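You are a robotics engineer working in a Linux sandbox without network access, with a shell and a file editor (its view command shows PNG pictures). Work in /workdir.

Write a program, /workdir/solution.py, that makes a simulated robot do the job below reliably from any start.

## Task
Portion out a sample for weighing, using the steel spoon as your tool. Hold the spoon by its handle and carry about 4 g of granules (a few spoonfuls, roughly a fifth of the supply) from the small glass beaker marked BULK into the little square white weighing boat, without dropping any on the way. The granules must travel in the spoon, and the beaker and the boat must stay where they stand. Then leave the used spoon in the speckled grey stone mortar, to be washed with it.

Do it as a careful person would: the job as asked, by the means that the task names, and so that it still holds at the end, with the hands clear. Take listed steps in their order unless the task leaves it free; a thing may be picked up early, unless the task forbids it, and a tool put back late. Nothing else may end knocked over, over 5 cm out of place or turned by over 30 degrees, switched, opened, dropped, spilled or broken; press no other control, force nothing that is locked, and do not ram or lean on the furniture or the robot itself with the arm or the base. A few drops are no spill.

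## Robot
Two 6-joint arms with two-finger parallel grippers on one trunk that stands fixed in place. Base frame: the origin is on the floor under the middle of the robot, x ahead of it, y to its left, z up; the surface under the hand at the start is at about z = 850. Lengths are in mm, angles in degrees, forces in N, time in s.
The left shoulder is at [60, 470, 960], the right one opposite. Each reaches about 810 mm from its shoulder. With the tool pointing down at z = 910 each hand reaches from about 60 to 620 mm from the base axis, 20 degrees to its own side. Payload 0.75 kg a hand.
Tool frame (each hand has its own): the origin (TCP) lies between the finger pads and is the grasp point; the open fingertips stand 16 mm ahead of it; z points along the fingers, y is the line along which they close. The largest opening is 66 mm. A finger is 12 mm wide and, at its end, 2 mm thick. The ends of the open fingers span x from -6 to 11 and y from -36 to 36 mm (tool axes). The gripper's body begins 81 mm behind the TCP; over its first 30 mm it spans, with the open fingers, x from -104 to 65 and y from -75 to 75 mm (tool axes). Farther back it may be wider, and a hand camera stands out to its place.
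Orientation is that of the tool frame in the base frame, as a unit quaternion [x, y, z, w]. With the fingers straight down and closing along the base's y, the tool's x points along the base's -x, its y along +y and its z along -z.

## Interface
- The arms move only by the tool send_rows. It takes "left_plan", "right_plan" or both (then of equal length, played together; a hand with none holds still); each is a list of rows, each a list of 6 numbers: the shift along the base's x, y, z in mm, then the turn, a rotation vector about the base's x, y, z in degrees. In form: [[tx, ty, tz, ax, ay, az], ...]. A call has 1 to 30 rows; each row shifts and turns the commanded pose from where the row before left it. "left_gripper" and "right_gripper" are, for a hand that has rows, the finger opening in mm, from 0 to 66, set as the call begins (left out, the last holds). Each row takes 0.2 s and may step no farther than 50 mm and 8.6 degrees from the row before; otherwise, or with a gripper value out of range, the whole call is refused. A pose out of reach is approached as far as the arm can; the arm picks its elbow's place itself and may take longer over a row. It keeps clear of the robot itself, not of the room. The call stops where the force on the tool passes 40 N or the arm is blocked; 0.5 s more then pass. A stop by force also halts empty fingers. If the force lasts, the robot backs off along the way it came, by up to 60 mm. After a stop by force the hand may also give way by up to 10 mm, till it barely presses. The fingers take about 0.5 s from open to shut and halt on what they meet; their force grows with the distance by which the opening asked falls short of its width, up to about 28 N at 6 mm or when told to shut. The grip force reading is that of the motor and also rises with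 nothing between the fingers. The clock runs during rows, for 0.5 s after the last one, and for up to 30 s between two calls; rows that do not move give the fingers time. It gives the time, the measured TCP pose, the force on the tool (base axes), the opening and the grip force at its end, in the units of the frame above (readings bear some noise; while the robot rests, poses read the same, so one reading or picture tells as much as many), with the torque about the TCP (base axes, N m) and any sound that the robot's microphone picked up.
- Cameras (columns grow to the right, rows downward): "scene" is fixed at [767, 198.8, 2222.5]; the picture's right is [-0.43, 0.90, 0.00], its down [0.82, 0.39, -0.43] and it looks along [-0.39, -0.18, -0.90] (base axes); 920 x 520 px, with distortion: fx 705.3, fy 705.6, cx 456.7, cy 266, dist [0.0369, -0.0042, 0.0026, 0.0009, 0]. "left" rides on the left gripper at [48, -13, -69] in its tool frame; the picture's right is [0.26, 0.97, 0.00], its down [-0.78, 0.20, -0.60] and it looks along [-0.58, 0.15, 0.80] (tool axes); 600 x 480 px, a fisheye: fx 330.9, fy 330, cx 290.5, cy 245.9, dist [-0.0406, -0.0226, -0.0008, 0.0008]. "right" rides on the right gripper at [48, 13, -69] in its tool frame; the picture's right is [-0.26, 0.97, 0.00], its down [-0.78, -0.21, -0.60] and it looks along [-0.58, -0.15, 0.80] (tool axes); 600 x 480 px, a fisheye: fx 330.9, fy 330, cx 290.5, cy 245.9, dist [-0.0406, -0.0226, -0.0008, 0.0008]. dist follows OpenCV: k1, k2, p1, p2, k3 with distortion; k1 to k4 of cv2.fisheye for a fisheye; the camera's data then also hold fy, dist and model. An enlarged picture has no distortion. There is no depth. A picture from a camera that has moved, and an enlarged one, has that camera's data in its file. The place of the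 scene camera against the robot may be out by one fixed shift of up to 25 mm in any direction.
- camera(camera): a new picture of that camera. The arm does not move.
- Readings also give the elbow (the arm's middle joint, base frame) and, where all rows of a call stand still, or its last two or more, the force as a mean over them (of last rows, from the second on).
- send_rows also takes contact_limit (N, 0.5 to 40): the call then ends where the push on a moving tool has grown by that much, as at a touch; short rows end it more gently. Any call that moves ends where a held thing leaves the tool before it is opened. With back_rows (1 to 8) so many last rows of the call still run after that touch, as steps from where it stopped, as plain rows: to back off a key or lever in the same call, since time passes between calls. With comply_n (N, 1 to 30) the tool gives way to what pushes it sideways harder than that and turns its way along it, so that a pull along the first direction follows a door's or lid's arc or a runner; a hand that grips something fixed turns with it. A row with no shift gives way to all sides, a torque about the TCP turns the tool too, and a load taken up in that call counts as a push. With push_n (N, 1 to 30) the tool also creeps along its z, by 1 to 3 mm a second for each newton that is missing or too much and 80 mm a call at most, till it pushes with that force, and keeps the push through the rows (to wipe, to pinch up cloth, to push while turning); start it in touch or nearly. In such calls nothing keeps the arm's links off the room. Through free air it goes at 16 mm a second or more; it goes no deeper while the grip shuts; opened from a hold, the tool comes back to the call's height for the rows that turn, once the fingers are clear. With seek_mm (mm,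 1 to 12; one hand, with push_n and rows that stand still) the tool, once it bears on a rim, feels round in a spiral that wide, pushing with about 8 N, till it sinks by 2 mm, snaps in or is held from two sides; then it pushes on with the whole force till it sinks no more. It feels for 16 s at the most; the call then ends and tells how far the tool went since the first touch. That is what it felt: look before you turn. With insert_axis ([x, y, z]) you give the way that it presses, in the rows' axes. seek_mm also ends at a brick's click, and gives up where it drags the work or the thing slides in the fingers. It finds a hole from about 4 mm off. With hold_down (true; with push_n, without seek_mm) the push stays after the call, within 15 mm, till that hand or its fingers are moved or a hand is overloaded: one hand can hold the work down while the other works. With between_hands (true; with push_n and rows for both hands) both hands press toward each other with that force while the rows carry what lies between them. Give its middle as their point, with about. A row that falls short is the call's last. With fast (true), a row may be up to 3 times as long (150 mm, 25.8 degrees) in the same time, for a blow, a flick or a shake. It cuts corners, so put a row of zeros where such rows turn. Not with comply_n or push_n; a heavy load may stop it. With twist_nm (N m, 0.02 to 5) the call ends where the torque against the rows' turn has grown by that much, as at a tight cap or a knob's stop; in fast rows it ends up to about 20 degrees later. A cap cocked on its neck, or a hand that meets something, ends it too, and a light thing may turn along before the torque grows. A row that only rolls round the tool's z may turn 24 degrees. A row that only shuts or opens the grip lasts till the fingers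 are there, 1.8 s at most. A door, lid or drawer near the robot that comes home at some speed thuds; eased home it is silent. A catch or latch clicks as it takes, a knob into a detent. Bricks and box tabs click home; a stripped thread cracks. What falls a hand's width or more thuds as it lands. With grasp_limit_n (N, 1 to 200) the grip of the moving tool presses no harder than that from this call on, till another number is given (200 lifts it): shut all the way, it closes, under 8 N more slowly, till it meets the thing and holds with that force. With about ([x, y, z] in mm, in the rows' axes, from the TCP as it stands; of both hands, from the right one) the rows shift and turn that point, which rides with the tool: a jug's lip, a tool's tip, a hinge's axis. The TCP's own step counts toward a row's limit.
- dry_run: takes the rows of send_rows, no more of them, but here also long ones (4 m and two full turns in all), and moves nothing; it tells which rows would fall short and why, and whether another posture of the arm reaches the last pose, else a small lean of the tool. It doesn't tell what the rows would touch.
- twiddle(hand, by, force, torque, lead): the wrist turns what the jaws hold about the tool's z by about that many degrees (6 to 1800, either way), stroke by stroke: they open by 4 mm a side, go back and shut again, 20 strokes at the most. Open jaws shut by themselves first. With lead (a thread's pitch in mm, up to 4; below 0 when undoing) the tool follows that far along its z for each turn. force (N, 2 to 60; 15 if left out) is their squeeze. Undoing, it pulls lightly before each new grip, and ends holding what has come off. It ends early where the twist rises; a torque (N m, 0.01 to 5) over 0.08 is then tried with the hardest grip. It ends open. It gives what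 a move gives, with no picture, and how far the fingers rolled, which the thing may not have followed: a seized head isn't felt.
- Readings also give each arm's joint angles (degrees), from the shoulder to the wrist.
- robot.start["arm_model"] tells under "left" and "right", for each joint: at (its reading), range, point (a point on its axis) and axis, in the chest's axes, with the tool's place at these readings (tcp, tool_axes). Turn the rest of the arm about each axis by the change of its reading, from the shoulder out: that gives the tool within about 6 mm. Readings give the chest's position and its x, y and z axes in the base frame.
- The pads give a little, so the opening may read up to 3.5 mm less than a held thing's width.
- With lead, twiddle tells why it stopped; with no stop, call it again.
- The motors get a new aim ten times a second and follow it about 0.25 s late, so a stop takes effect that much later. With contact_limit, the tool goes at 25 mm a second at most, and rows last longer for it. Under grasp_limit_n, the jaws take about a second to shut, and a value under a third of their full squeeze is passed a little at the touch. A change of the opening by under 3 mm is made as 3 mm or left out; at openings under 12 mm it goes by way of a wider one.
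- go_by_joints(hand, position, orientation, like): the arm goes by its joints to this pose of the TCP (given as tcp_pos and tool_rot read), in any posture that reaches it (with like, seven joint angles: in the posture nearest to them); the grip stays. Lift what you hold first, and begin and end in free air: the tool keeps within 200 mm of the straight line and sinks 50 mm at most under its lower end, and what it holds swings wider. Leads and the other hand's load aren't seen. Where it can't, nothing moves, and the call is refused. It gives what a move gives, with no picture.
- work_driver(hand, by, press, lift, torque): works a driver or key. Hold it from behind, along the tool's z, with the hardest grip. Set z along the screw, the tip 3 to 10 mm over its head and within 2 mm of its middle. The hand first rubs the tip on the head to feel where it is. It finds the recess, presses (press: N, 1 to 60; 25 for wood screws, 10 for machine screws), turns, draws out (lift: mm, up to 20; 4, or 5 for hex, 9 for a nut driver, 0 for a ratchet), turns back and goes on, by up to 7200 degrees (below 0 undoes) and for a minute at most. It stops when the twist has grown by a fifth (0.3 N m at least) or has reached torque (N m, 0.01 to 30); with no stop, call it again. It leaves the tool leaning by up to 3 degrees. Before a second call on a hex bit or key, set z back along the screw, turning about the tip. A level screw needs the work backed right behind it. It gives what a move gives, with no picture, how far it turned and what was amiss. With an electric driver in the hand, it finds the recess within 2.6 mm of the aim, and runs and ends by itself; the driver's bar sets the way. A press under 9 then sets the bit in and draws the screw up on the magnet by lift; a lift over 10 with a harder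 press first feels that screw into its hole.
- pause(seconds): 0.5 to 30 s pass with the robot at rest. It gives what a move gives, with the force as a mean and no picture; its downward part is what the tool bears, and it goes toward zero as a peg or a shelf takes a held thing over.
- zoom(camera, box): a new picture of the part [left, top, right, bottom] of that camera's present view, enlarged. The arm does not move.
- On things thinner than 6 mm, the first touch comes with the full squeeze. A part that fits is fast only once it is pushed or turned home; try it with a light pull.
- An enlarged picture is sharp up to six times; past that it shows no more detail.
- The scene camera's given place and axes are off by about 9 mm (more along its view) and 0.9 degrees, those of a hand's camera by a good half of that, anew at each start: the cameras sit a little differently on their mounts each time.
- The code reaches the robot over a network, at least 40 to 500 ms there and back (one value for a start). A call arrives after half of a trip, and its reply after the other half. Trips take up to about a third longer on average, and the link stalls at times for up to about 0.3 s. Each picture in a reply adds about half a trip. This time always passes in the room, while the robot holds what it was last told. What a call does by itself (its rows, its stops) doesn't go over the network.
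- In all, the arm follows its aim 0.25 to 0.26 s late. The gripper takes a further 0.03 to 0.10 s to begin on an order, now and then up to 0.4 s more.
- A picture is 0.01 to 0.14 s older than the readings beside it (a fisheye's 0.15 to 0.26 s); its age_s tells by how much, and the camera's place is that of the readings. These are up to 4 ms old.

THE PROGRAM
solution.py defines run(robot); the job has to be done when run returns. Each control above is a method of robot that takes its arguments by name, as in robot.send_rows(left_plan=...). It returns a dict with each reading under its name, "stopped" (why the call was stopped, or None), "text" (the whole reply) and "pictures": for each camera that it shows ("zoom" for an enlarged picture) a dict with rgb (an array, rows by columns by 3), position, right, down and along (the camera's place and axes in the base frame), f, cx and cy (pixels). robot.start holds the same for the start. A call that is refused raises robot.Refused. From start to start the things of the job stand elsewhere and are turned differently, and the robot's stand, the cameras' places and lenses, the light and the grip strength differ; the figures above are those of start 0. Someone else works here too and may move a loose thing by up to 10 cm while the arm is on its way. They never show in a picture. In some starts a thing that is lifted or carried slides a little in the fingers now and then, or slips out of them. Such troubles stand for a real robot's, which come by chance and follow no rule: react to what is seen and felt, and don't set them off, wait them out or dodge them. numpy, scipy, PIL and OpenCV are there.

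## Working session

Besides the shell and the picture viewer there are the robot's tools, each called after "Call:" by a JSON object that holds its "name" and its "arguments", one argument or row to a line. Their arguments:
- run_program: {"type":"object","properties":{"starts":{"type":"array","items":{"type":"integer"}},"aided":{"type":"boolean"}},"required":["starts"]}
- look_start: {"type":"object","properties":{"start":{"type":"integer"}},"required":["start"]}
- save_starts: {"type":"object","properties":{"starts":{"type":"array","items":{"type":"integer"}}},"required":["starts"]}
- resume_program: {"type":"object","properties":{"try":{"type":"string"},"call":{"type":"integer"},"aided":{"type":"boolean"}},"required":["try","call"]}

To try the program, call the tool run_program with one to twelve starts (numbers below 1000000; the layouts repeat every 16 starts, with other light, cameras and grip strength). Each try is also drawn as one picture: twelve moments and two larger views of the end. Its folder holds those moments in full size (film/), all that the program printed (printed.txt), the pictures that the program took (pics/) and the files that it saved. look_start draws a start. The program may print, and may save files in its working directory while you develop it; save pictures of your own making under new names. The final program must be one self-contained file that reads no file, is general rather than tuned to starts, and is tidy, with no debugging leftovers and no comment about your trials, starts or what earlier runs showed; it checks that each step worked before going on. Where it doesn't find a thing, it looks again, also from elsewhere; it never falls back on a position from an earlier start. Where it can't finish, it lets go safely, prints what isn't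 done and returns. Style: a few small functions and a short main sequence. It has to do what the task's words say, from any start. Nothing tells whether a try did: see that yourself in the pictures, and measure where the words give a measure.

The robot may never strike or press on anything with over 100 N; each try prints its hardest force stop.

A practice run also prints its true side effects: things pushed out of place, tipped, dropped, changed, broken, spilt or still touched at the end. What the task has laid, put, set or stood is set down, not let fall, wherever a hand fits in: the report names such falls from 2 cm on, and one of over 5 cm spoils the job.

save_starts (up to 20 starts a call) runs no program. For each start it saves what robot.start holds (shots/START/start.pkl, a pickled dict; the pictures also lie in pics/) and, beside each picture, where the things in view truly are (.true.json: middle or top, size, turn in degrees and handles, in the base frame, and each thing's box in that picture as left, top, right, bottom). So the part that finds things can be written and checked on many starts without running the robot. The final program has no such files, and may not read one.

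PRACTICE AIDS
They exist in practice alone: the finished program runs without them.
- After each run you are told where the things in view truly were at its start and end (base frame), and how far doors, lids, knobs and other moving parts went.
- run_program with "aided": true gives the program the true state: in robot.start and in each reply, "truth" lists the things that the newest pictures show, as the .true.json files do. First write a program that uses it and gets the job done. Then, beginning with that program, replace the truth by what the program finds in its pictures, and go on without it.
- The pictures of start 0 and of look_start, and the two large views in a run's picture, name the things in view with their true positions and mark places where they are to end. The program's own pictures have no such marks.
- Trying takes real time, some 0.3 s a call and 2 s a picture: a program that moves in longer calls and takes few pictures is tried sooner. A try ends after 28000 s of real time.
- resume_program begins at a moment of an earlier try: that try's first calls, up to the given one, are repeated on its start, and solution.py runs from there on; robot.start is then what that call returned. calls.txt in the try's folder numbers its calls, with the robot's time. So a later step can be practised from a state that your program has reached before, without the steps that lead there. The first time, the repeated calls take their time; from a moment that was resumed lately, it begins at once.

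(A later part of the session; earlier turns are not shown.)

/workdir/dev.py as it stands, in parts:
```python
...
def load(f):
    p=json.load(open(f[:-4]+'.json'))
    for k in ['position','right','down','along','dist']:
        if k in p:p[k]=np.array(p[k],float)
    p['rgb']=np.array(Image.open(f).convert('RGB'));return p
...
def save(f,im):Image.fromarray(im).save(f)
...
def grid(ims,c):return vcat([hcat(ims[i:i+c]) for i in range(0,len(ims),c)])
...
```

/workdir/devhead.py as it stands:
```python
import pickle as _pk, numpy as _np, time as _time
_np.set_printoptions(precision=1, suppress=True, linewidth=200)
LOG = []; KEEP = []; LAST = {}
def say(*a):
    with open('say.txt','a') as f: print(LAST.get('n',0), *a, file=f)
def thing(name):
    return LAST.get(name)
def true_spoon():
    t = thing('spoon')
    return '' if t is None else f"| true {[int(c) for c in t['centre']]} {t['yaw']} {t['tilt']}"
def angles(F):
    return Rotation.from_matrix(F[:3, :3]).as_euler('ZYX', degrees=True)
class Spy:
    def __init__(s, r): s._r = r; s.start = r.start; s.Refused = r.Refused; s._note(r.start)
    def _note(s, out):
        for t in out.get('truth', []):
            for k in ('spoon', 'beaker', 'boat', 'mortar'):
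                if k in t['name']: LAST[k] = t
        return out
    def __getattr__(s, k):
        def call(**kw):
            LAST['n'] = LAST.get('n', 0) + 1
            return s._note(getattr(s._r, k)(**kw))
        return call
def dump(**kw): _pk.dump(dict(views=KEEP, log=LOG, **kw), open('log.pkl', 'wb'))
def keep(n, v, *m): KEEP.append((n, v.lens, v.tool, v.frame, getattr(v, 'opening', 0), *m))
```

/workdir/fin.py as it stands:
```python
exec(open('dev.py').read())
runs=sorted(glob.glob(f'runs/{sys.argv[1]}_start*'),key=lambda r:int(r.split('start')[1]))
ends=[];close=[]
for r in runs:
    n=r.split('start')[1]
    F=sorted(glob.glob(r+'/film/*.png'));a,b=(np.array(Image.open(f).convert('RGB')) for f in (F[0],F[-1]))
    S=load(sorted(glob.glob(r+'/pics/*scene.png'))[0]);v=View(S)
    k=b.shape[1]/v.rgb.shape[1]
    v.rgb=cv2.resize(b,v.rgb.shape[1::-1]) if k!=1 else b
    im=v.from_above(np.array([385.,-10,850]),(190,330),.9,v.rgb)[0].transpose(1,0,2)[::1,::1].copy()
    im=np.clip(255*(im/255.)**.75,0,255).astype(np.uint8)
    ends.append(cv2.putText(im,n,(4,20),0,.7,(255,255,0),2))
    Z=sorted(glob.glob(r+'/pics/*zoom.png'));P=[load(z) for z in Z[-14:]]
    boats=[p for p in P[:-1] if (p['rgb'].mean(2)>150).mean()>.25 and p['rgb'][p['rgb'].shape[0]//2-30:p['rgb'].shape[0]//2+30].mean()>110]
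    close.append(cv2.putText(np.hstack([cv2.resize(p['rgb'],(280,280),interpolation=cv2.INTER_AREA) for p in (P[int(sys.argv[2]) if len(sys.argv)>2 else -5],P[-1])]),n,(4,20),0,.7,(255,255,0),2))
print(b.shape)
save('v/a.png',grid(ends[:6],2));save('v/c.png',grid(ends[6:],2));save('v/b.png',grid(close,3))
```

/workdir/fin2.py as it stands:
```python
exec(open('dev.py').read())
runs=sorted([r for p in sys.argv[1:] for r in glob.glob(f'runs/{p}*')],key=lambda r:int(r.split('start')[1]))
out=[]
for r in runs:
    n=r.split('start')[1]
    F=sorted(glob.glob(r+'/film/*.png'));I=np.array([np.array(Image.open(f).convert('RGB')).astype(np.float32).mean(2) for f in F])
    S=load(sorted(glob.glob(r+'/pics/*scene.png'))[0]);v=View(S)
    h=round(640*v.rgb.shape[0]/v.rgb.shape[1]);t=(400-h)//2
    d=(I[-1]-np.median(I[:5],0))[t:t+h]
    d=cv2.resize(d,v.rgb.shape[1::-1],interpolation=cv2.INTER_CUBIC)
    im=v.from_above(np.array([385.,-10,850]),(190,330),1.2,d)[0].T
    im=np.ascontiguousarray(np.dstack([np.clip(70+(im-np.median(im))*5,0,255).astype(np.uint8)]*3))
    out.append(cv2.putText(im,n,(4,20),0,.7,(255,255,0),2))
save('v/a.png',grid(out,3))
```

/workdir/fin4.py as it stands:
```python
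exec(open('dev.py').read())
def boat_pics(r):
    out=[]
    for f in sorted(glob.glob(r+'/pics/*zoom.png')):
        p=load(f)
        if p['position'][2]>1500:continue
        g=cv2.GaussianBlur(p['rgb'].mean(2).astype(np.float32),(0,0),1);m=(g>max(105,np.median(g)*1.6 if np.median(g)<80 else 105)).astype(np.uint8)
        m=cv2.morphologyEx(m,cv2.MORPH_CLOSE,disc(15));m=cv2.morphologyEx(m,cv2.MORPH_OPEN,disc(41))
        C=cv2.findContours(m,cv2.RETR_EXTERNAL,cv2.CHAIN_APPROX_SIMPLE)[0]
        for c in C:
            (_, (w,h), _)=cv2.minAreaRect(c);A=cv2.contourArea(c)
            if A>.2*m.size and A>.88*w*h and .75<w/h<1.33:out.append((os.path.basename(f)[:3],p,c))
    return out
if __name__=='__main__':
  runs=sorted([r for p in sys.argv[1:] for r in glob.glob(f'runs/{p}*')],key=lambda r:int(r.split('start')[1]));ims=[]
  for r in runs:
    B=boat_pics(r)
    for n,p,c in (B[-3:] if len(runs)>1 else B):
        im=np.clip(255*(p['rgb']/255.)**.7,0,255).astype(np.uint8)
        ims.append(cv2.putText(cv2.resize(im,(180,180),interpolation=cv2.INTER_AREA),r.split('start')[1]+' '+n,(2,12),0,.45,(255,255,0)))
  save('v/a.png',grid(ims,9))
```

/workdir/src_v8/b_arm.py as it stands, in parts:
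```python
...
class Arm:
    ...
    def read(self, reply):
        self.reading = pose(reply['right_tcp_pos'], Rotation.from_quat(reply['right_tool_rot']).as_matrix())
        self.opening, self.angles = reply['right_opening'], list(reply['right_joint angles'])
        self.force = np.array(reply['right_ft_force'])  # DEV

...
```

Call:
{"name": "run_program", "arguments": {
  "starts": [274,276,277,279,280,281,283,284,285,288,289,301]
}}

```text
start 274: the program ran to its end; ended at 464 s after 194 calls; force stops 0; side effects: none; picture: runs/096_start274/film.png
truly, at the start (base frame, mm): sampling spoon middle [407.0, -250.0, 857.0], turned -123.0 degrees; beaker middle [244.0, -156.0, 886.0], turned -32.0 degrees; weighing boat middle [387.0, -2.0, 858.0], turned 160.0 degrees; mortar middle [267.0, 246.0, 895.0], turned -171.0 degrees; granulate jar cap middle [498.0, -450.0, 927.0], turned -96.0 degrees
truly, at the end (base frame, mm): sampling spoon middle [289.0, 229.0, 922.0], turned 132.0 degrees; beaker middle [243.0, -154.0, 886.0], turned -32.0 degrees; weighing boat middle [387.0, -2.0, 858.0], turned 160.0 degrees; mortar middle [267.0, 246.0, 895.0], turned -171.0 degrees; granulate jar cap middle [498.0, -450.0, 927.0], turned -96.0 degrees; bench towel middle [321.0, 748.0, 851.0], its own corners [[200.0, 899.0, 852.0], [209.0, 601.0, 852.0], [432.0, 602.0, 851.0], [424.0, 898.0, 851.0]], 100% lying open; blister pouch middle [529.0, 570.0, 854.0], turned -96.0 degrees; granulate jar middle [498.0, -450.0, 891.0], turned -96.0 degrees; release card middle [468.0, -670.0, 851.0], turned -86.0 degrees; blister pouch middle [529.0, 790.0, 854.0], turned -86.0 degrees; marker pen middle [368.0, -870.0, 859.0], turned -60.0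 degrees; rubber stamp middle [618.0, -620.0, 889.0], turned -90.0 degrees
truly, parts that move: prep bench fourth drawer slides from 0 (shut) to 380 (open) mm: 0 at the start, 0 to 0 on the way, 0 at the end
the boat holds about 0.0 g
the boat holds about 1.8 g
the boat holds about 2.2 g
the boat holds about 3.3 g
the boat holds about 3.9 g

start 276: the program ran to its end; ended at 651 s after 307 calls; force stops 0; side effects: none; picture: runs/096_start276/film.png
truly, at the start (base frame, mm): sampling spoon middle [353.0, -270.0, 857.0], turned -110.0 degrees; beaker middle [398.0, -120.0, 886.0], turned 49.0 degrees; weighing boat middle [431.0, 67.0, 858.0], turned 102.0 degrees; mortar middle [353.0, 249.0, 895.0], turned 60.0 degrees; granulate jar cap middle [548.0, -350.0, 927.0], turned -96.0 degrees; granulate jar middle [548.0, -350.0, 891.0], turned -96.0 degrees
truly, at the end (base frame, mm): sampling spoon middle [365.0, 211.0, 929.0], turned 99.0 degrees; beaker middle [396.0, -116.0, 886.0], turned 46.0 degrees; weighing boat middle [432.0, 66.0, 858.0], turned 101.0 degrees; mortar middle [353.0, 249.0, 895.0], turned 60.0 degrees; marker pen middle [418.0, -770.0, 859.0], turned -60.0 degrees; release card middle [518.0, -570.0, 851.0], turned -86.0 degrees; blister pouch middle [578.0, 670.0, 854.0], turned -96.0 degrees; bench towel middle [371.0, 848.0, 851.0], its own corners [[250.0, 999.0, 852.0], [258.0, 701.0, 852.0], [482.0, 702.0, 851.0], [473.0, 999.0, 851.0]], 100% lying open; granulate jar cap middle [548.0, -350.0, 927.0], turned -96.0 degrees; granulate jar middle [548.0, -350.0, 891.0], turned -96.0 degrees; blister pouch middle [578.0, 780.0, 854.0], turned -91.0 degrees
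truly, parts that move: prep bench fourth drawer slides from 0 (shut) to 380 (open) mm: 0 at the start, 0 to 0 on the way, 0 at the end
the boat holds about 0.0 g
the boat holds about 0.7 g
the boat holds about 1.4 g
the boat holds about 2.1 g
the boat holds about 2.6 g
the boat holds about 3.2 g
the boat holds about 3.7 g

start 277: the program ran to its end; ended at 454 s after 203 calls; force stops 0; side effects: none; picture: runs/096_start277/film.png
truly, at the start (base frame, mm): sampling spoon middle [394.0, -388.0, 857.0], turned -53.0 degrees; beaker middle [455.0, -244.0, 886.0], turned -120.0 degrees; weighing boat middle [342.0, -161.0, 858.0], turned -73.0 degrees; mortar middle [428.0, 158.0, 895.0], turned 131.0 degrees; bench towel middle [371.0, 698.0, 851.0], its own corners [[250.0, 849.0, 852.0], [259.0, 551.0, 852.0], [482.0, 552.0, 851.0], [474.0, 848.0, 851.0]], 100% lying open; granulate jar cap middle [548.0, -500.0, 927.0], turned -96.0 degrees; blister pouch middle [579.0, 520.0, 854.0], turned -96.0 degrees; blister pouch middle [579.0, 630.0, 854.0], turned -91.0 degrees; granulate jar middle [548.0, -500.0, 891.0], turned -96.0 degrees
truly, at the end (base frame, mm): sampling spoon middle [443.0, 136.0, 922.0], turned 113.0 degrees; beaker middle [454.0, -246.0, 886.0], turned -120.0 degrees; weighing boat middle [342.0, -161.0, 858.0], turned -73.0 degrees; mortar middle [428.0, 158.0, 895.0], turned 131.0 degrees; bench towel middle [371.0, 698.0, 851.0], its own corners [[250.0, 849.0, 852.0], [259.0, 551.0, 852.0], [482.0, 552.0, 851.0], [474.0, 848.0, 851.0]], 100% lying open; granulate jar cap middle [548.0, -500.0, 927.0], turned -96.0 degrees; granulate jar middle [548.0, -500.0, 891.0], turned -96.0 degrees; blister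 pouch middle [579.0, 520.0, 854.0], turned -96.0 degrees; blister pouch middle [579.0, 630.0, 854.0], turned -91.0 degrees; release card middle [518.0, -720.0, 851.0], turned -86.0 degrees; blister pouch middle [579.0, 740.0, 854.0], turned -86.0 degrees
truly, parts that move: prep bench fourth drawer slides from 0 (shut) to 380 (open) mm: 0 at the start, 0 to 0 on the way, 0 at the end
portion: the boat was not at its place
the boat holds about 0.0 g
the boat holds about 1.1 g
the boat holds about 2.2 g
the boat holds about 3.1 g
the boat holds about 4.0 g

start 279: the program ran to its end; ended at 584 s after 275 calls; force stops 0; side effects: none; picture: runs/096_start279/film.png
truly, at the start (base frame, mm): sampling spoon middle [278.0, -333.0, 857.0], turned -6.0 degrees; beaker middle [393.0, -137.0, 886.0], turned -102.0 degrees; weighing boat middle [242.0, -46.0, 858.0], turned -128.0 degrees; mortar middle [261.0, 124.0, 895.0], turned 8.0 degrees; granulate jar cap middle [498.0, -400.0, 927.0], turned -96.0 degrees; granulate jar middle [498.0, -400.0, 891.0], turned -96.0 degrees; blister pouch middle [529.0, 620.0, 854.0], turned -96.0 degrees; blister pouch middle [529.0, 730.0, 854.0], turned -91.0 degrees; release card middle [468.0, -620.0, 851.0], turned -86.0 degrees; test sieve middle [678.0, -353.0, 867.0], turned -90.0 degrees; rubber stamp middle [618.0, -570.0, 889.0], turned -90.0 degrees; bench towel middle [321.0, 798.0, 851.0], its own corners [[200.0, 949.0, 852.0], [209.0, 651.0, 852.0], [432.0, 652.0, 851.0], [424.0, 948.0, 851.0]], 100% lying open; foam stopper middle [718.0, 620.0, 869.0]; pestle middle [698.0, 277.0, 869.0], turned -80.0 degrees; test sieve middle [678.0, -223.0, 867.0], turned -90.0 degrees
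truly, at the end (base frame, mm): sampling spoon middle [282.0, 115.0, 921.0], turned 157.0 degrees; beaker middle [388.0, -134.0, 886.0], turned -101.0 degrees; weighing boat middle [242.0, -46.0, 858.0], turned -128.0 degrees; mortar middle [261.0, 124.0, 895.0], turned 8.0 degrees; granulate jar cap middle [498.0, -400.0, 927.0], turned -96.0 degrees; release card middle [468.0, -620.0, 851.0], turned -86.0 degrees; blister pouch middle [529.0, 620.0, 854.0], turned -96.0 degrees; bench towel middle [321.0, 798.0, 851.0], its own corners [[200.0, 949.0, 852.0], [209.0, 651.0, 852.0], [432.0, 652.0, 851.0], [424.0, 948.0, 851.0]], 100% lying open; granulate jar middle [498.0, -400.0, 891.0], turned -96.0 degrees; blister pouch middle [529.0, 730.0, 854.0], turned -91.0 degrees; rubber stamp middle [618.0, -570.0, 889.0], turned -90.0 degrees; blister pouch middle [529.0, 840.0, 854.0], turned -86.0 degrees
truly, parts that move: prep bench fourth drawer slides from 0 (shut) to 380 (open) mm: 0 at the start, 0 to 0 on the way, 0 at the end; prep bench third top drawer slides from 0 (shut) to 380 (open) mm: 0 at the start, 0 to 0 on the way, 0 at the end; prep bench fifth drawer slides from 0 (shut) to 380 (open) mm: 0 at the start, 0 to 0 on the way, 0 at the end
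the boat holds about 0.0 g
the boat holds about 1.3 g
the boat holds about 2.3 g
the boat holds about 2.8 g
the boat holds about 3.3 g
the boat holds about 3.7 g

start 280: the program ran to its end; ended at 323 s after 137 calls; force stops 0; side effects: none; picture: runs/096_start280/film.png
truly, at the start (base frame, mm): sampling spoon middle [341.0, -200.0, 857.0], turned 107.0 degrees; beaker middle [447.0, -77.0, 886.0], turned -154.0 degrees; weighing boat middle [321.0, 52.0, 858.0], turned -70.0 degrees; mortar middle [323.0, 266.0, 895.0], turned 101.0 degrees
truly, at the end (base frame, mm): sampling spoon middle [325.0, 246.0, 920.0], turned 85.0 degrees; beaker middle [452.0, -81.0, 886.0], turned -156.0 degrees; weighing boat middle [321.0, 52.0, 858.0], turned -70.0 degrees; mortar middle [323.0, 266.0, 895.0], turned 101.0 degrees; bench towel middle [371.0, 798.0, 851.0], its own corners [[250.0, 949.0, 852.0], [258.0, 651.0, 852.0], [482.0, 652.0, 851.0], [473.0, 949.0, 851.0]], 100% lying open; blister pouch middle [578.0, 620.0, 854.0], turned -96.0 degrees; granulate jar cap middle [548.0, -400.0, 927.0], turned -96.0 degrees; release card middle [518.0, -620.0, 851.0], turned -86.0 degrees; marker pen middle [418.0, -820.0, 859.0], turned -60.0 degrees; granulate jar middle [548.0, -400.0, 891.0], turned -96.0 degrees; blister pouch middle [578.0, 730.0, 854.0], turned -91.0 degrees
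truly, parts that move: prep bench fourth drawer slides from 0 (shut) to 380 (open) mm: 0 at the start, 0 to 0 on the way, 0 at the end
the boat holds about 0.0 g
the boat holds about 2.0 g
the boat holds about 3.9 g

start 281: the program ran to its end; ended at 381 s after 189 calls; force stops 0; side effects: none; picture: runs/096_start281/film.png
truly, at the start (base frame, mm): sampling spoon middle [476.0, -339.0, 857.0], turned 146.0 degrees; beaker middle [440.0, -68.0, 886.0], turned -62.0 degrees; weighing boat middle [284.0, -41.0, 858.0], turned 152.0 degrees; mortar middle [325.0, 215.0, 895.0], turned -122.0 degrees; granulate jar cap middle [548.0, -450.0, 927.0], turned -96.0 degrees
truly, at the end (base frame, mm): sampling spoon middle [348.0, 199.0, 922.0], turned 131.0 degrees; beaker middle [438.0, -66.0, 886.0], turned -63.0 degrees; weighing boat middle [284.0, -41.0, 858.0], turned 152.0 degrees; mortar middle [325.0, 215.0, 895.0], turned -122.0 degrees; bench towel middle [371.0, 748.0, 851.0], its own corners [[250.0, 899.0, 852.0], [259.0, 601.0, 852.0], [482.0, 602.0, 851.0], [474.0, 898.0, 851.0]], 100% lying open; granulate jar cap middle [548.0, -450.0, 927.0], turned -96.0 degrees; blister pouch middle [579.0, 570.0, 854.0], turned -96.0 degrees; blister pouch middle [579.0, 680.0, 854.0], turned -91.0 degrees; granulate jar middle [548.0, -450.0, 891.0], turned -96.0 degrees; release card middle [518.0, -670.0, 851.0], turned -86.0 degrees; marker pen middle [418.0, -870.0, 859.0], turned -60.0 degrees
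the boat holds about 0.0 g
the boat holds about 1.7 g
the boat holds about 2.7 g
the boat holds about 4.0 g

start 283: the program ran to its end; ended at 459 s after 223 calls; force stops 0; side effects: none; picture: runs/096_start283/film.png
truly, at the start (base frame, mm): sampling spoon middle [365.0, -379.0, 857.0], turned -18.0 degrees; beaker middle [358.0, -254.0, 886.0], turned 171.0 degrees; weighing boat middle [333.0, -99.0, 858.0], turned -135.0 degrees; mortar middle [464.0, 145.0, 895.0], turned -178.0 degrees; blister pouch middle [628.0, 520.0, 854.0], turned -96.0 degrees; bench towel middle [421.0, 698.0, 851.0], its own corners [[300.0, 849.0, 852.0], [308.0, 551.0, 852.0], [532.0, 552.0, 851.0], [523.0, 849.0, 851.0]], 100% lying open; blister pouch middle [628.0, 630.0, 854.0], turned -91.0 degrees; granulate jar cap middle [598.0, -500.0, 927.0], turned -96.0 degrees; granulate jar middle [598.0, -500.0, 891.0], turned -96.0 degrees; blister pouch middle [628.0, 740.0, 854.0], turned -86.0 degrees
truly, at the end (base frame, mm): sampling spoon middle [476.0, 116.0, 924.0], turned 104.0 degrees; beaker middle [354.0, -249.0, 886.0], turned 172.0 degrees; weighing boat middle [333.0, -99.0, 858.0], turned -135.0 degrees; mortar middle [464.0, 145.0, 895.0], turned -178.0 degrees; bench towel middle [421.0, 698.0, 851.0], its own corners [[300.0, 849.0, 852.0], [308.0, 551.0, 852.0], [532.0, 552.0, 851.0], [523.0, 849.0, 851.0]], 100% lying open; granulate jar cap middle [598.0, -500.0, 927.0], turned -96.0 degrees; blister pouch middle [628.0, 520.0, 854.0], turned -96.0 degrees; blister pouch middle [628.0, 630.0, 854.0], turned -91.0 degrees; granulate jar middle [598.0, -500.0, 891.0], turned -96.0 degrees
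truly, parts that move: prep bench fourth drawer slides from 0 (shut) to 380 (open) mm: 0 at the start, 0 to 0 on the way, 0 at the end; prep bench third top drawer slides from 0 (shut) to 380 (open) mm: 0 at the start, 0 to 0 on the way, 0 at the end
the boat holds about 0.0 g
the boat holds about 1.5 g
the boat holds about 2.7 g
the boat holds about 3.4 g
the boat holds about 4.0 g

start 284: the program ran to its end; ended at 652 s after 265 calls; force stops 0; side effects: none; picture: runs/096_start284/film.png
truly, at the start (base frame, mm): sampling spoon middle [381.0, -347.0, 857.0], turned 167.0 degrees; beaker middle [331.0, -251.0, 886.0], turned -83.0 degrees; weighing boat middle [379.0, -38.0, 858.0], turned -69.0 degrees; mortar middle [410.0, 92.0, 895.0], turned 1.0 degrees; bench towel middle [371.0, 698.0, 851.0], its own corners [[250.0, 849.0, 852.0], [259.0, 551.0, 852.0], [482.0, 552.0, 851.0], [474.0, 848.0, 851.0]], 100% lying open; granulate jar cap middle [548.0, -500.0, 927.0], turned -96.0 degrees; blister pouch middle [579.0, 520.0, 854.0], turned -96.0 degrees; granulate jar middle [548.0, -500.0, 891.0], turned -96.0 degrees; blister pouch middle [579.0, 630.0, 854.0], turned -91.0 degrees
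truly, at the end (base frame, mm): sampling spoon middle [425.0, 76.0, 920.0], turned 125.0 degrees; beaker middle [326.0, -242.0, 886.0], turned -84.0 degrees; weighing boat middle [379.0, -38.0, 858.0], turned -69.0 degrees; mortar middle [410.0, 92.0, 895.0], turned 1.0 degrees; bench towel middle [371.0, 698.0, 851.0], its own corners [[250.0, 849.0, 852.0], [259.0, 551.0, 852.0], [482.0, 552.0, 851.0], [474.0, 848.0, 851.0]], 100% lying open; granulate jar cap middle [548.0, -500.0, 927.0], turned -96.0 degrees; blister pouch middle [579.0, 520.0, 854.0], turned -96.0 degrees; granulate jar middle [548.0, -500.0, 891.0], turned -96.0 degrees; blister pouch middle [579.0, 630.0, 854.0], turned -91.0 degrees; release card middle [518.0, -720.0, 851.0], turned -86.0 degrees; blister pouch middle [579.0, 740.0, 854.0], turned -86.0 degrees
the boat holds about 0.0 g
the boat holds about 1.3 g
the boat holds about 1.9 g
the boat holds about 2.5 g
the boat holds about 3.3 g
the boat holds about 3.3 g
the boat holds about 3.9 g

start 285: the program ran to its end; ended at 547 s after 254 calls; force stops 0; side effects: none; picture: runs/096_start285/film.png
truly, at the start (base frame, mm): sampling spoon middle [314.0, -372.0, 857.0], turned -4.0 degrees; beaker middle [385.0, -235.0, 886.0], turned -160.0 degrees; weighing boat middle [348.0, -4.0, 858.0], turned -105.0 degrees; mortar middle [320.0, 231.0, 895.0], turned -139.0 degrees; granulate jar cap middle [548.0, -500.0, 927.0], turned -96.0 degrees; blister pouch middle [579.0, 520.0, 854.0], turned -96.0 degrees; granulate jar middle [548.0, -500.0, 891.0], turned -96.0 degrees; bench towel middle [371.0, 698.0, 851.0], its own corners [[250.0, 849.0, 852.0], [259.0, 551.0, 852.0], [482.0, 552.0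, 851.0], [474.0, 848.0, 851.0]], 100% lying open; blister pouch middle [579.0, 630.0, 854.0], turned -91.0 degrees; test sieve middle [668.0, -400.0, 867.0], turned -90.0 degrees; test sieve middle [668.0, -270.0, 867.0], turned -90.0 degrees; blister pouch middle [579.0, 740.0, 854.0], turned -86.0 degrees
truly, at the end (base frame, mm): sampling spoon middle [341.0, 195.0, 929.0], turned 120.0 degrees; beaker middle [382.0, -236.0, 886.0], turned -161.0 degrees; weighing boat middle [348.0, -4.0, 858.0], turned -105.0 degrees; mortar middle [320.0, 231.0, 895.0], turned -139.0 degrees; bench towel middle [371.0, 698.0, 851.0], its own corners [[250.0, 849.0, 852.0], [259.0, 551.0, 852.0], [482.0, 552.0, 851.0], [474.0, 848.0, 851.0]], 100% lying open; granulate jar cap middle [548.0, -500.0, 927.0], turned -96.0 degrees; blister pouch middle [579.0, 520.0, 854.0], turned -96.0 degrees; blister pouch middle [579.0, 630.0, 854.0], turned -91.0 degrees; granulate jar middle [548.0, -500.0, 891.0], turned -96.0 degrees; release card middle [518.0, -720.0, 851.0], turned -86.0 degrees; blister pouch middle [579.0, 740.0, 854.0], turned -86.0 degrees
truly, parts that move: prep bench fourth drawer slides from 0 (shut) to 380 (open) mm: 0 at the start, 0 to 0 on the way, 0 at the end; prep bench third top drawer slides from 0 (shut) to 380 (open) mm: 0 at the start, 0 to 0 on the way, 0 at the end; prep bench fifth drawer slides from 0 (shut) to 380 (open) mm: 0 at the start, 0 to 0 on the way, 0 at the end
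the boat holds about 0.0 g
the boat holds about 1.1 g
the boat holds about 2.3 g
the boat holds about 3.1 g
the boat holds about 3.6 g
the boat holds about 4.2 g

start 288: the program ran to its end; ended at 505 s after 234 calls; force stops 0; side effects: none; picture: runs/096_start288/film.png
truly, at the start (base frame, mm): sampling spoon middle [358.0, -390.0, 857.0], turned 176.0 degrees; beaker middle [429.0, -215.0, 886.0], turned -27.0 degrees; weighing boat middle [374.0, -35.0, 858.0], turned 178.0 degrees; mortar middle [368.0, 181.0, 895.0], turned -114.0 degrees; blister pouch middle [578.0, 520.0, 854.0], turned -96.0 degrees; bench towel middle [371.0, 698.0, 851.0], its own corners [[250.0, 849.0, 852.0], [258.0, 551.0, 852.0], [482.0, 552.0, 851.0], [473.0, 849.0, 851.0]], 100% lying open; blister pouch middle [578.0, 630.0, 854.0], turned -91.0 degrees; granulate jar cap middle [548.0, -500.0, 927.0], turned -96.0 degrees
truly, at the end (base frame, mm): sampling spoon middle [384.0, 159.0, 923.0], turned 119.0 degrees; beaker middle [429.0, -217.0, 886.0], turned -27.0 degrees; weighing boat middle [374.0, -35.0, 858.0], turned 178.0 degrees; mortar middle [368.0, 181.0, 895.0], turned -114.0 degrees; bench towel middle [371.0, 698.0, 851.0], its own corners [[250.0, 849.0, 852.0], [258.0, 551.0, 852.0], [482.0, 552.0, 851.0], [473.0, 849.0, 851.0]], 100% lying open; granulate jar cap middle [548.0, -500.0, 927.0], turned -96.0 degrees; blister pouch middle [578.0, 520.0, 854.0], turned -96.0 degrees; blister pouch middle [578.0, 630.0, 854.0], turned -91.0 degrees; granulate jar middle [548.0, -500.0, 891.0], turned -96.0 degrees; release card middle [518.0, -720.0, 851.0], turned -86.0 degrees
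truly, parts that move: prep bench fourth drawer slides from 0 (shut) to 380 (open) mm: 0 at the start, 0 to 0 on the way, 0 at the end
the boat holds about 0.0 g
the boat holds about 0.9 g
the boat holds about 2.0 g
the boat holds about 2.8 g
the boat holds about 3.1 g
the boat holds about 4.0 g

start 289: the program ran to its end; ended at 447 s after 193 calls; force stops 0; side effects: none; picture: runs/096_start289/film.png
truly, at the start (base frame, mm): sampling spoon middle [345.0, -227.0, 857.0], turned -76.0 degrees; beaker middle [406.0, -67.0, 886.0], turned -26.0 degrees; weighing boat middle [291.0, 24.0, 858.0], turned -179.0 degrees; mortar middle [310.0, 231.0, 895.0], turned -164.0 degrees
truly, at the end (base frame, mm): sampling spoon middle [333.0, 198.0, 929.0], turned 120.0 degrees; beaker middle [404.0, -68.0, 886.0], turned -22.0 degrees; weighing boat middle [291.0, 24.0, 858.0], turned -179.0 degrees; mortar middle [310.0, 231.0, 895.0], turned -164.0 degrees; bench towel middle [371.0, 798.0, 851.0], its own corners [[250.0, 949.0, 852.0], [258.0, 651.0, 852.0], [482.0, 652.0, 851.0], [473.0, 949.0, 851.0]], 100% lying open; granulate jar cap middle [548.0, -400.0, 927.0], turned -96.0 degrees; release card middle [518.0, -620.0, 851.0], turned -86.0 degrees; granulate jar middle [548.0, -400.0, 891.0], turned -96.0 degrees
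truly, parts that move: prep bench fourth drawer slides from 0 (shut) to 380 (open) mm: 0 at the start, 0 to 0 on the way, 0 at the end
the boat holds about 0.0 g
the boat holds about 1.4 g
the boat holds about 2.5 g
the boat holds about 3.5 g
the boat holds about 3.7 g

start 301: the program ran to its end; ended at 470 s after 225 calls; force stops 0; side effects: none; picture: runs/096_start301/film.png
truly, at the start (base frame, mm): sampling spoon middle [314.0, -372.0, 857.0], turned -3.0 degrees; beaker middle [385.0, -235.0, 886.0], turned -160.0 degrees; weighing boat middle [348.0, -4.0, 858.0], turned -105.0 degrees; mortar middle [320.0, 231.0, 895.0], turned -139.0 degrees; blister pouch middle [578.0, 520.0, 854.0], turned -96.0 degrees; bench towel middle [371.0, 698.0, 851.0], its own corners [[250.0, 849.0, 852.0], [258.0, 551.0, 852.0], [482.0, 552.0, 851.0], [473.0, 849.0, 851.0]], 100% lying open; blister pouch middle [578.0, 630.0, 854.0], turned -91.0 degrees; granulate jar cap middle [548.0, -500.0, 927.0], turned -96.0 degrees; granulate jar middle [548.0, -500.0, 891.0], turned -96.0 degrees; blister pouch middle [578.0, 740.0, 854.0], turned -86.0 degrees
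truly, at the end (base frame, mm): sampling spoon middle [348.0, 200.0, 930.0], turned 130.0 degrees; beaker middle [386.0, -241.0, 886.0], turned -163.0 degrees; weighing boat middle [348.0, -4.0, 858.0], turned -105.0 degrees; mortar middle [320.0, 231.0, 895.0], turned -139.0 degrees; bench towel middle [371.0, 698.0, 851.0], its own corners [[250.0, 849.0, 852.0], [258.0, 551.0, 852.0], [482.0, 552.0, 851.0], [473.0, 849.0, 851.0]], 100% lying open; granulate jar cap middle [548.0, -500.0, 927.0], turned -96.0 degrees; blister pouch middle [578.0, 520.0, 854.0], turned -96.0 degrees; blister pouch middle [578.0, 630.0, 854.0], turned -91.0 degrees; granulate jar middle [548.0, -500.0, 891.0], turned -96.0 degrees; release card middle [518.0, -720.0, 851.0], turned -86.0 degrees; blister pouch middle [578.0, 740.0, 854.0], turned -86.0 degrees
truly, parts that move: prep bench fourth drawer slides from 0 (shut) to 380 (open) mm: 0 at the start, 0 to 0 on the way, 0 at the end
the boat holds about 0.0 g
the boat holds about 1.1 g
the boat holds about 2.3 g
the boat holds about 2.8 g
the boat holds about 3.7 g
```

```bash
cd /workdir && (python fin.py 096 && python fin4.py 096 && cp v/a.png v/c.png && python fin2.py 096) 2>&1 | tail -3; python - <<'E'
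exec(open('/workdir/dev.py').read())
r='/workdir/runs/096_start277/pics/'
F=sorted(glob.glob(r+'*.png'))[3:28]
save('/workdir/v/d.png',grid([cv2.putText(cv2.resize(load(f)['rgb'],(260,220),interpolation=cv2.INTER_AREA),os.path.basename(f),(2,14),0,.5,(255,255,0)) for f in F],6))
E
```

```text
(400, 640, 3)
```

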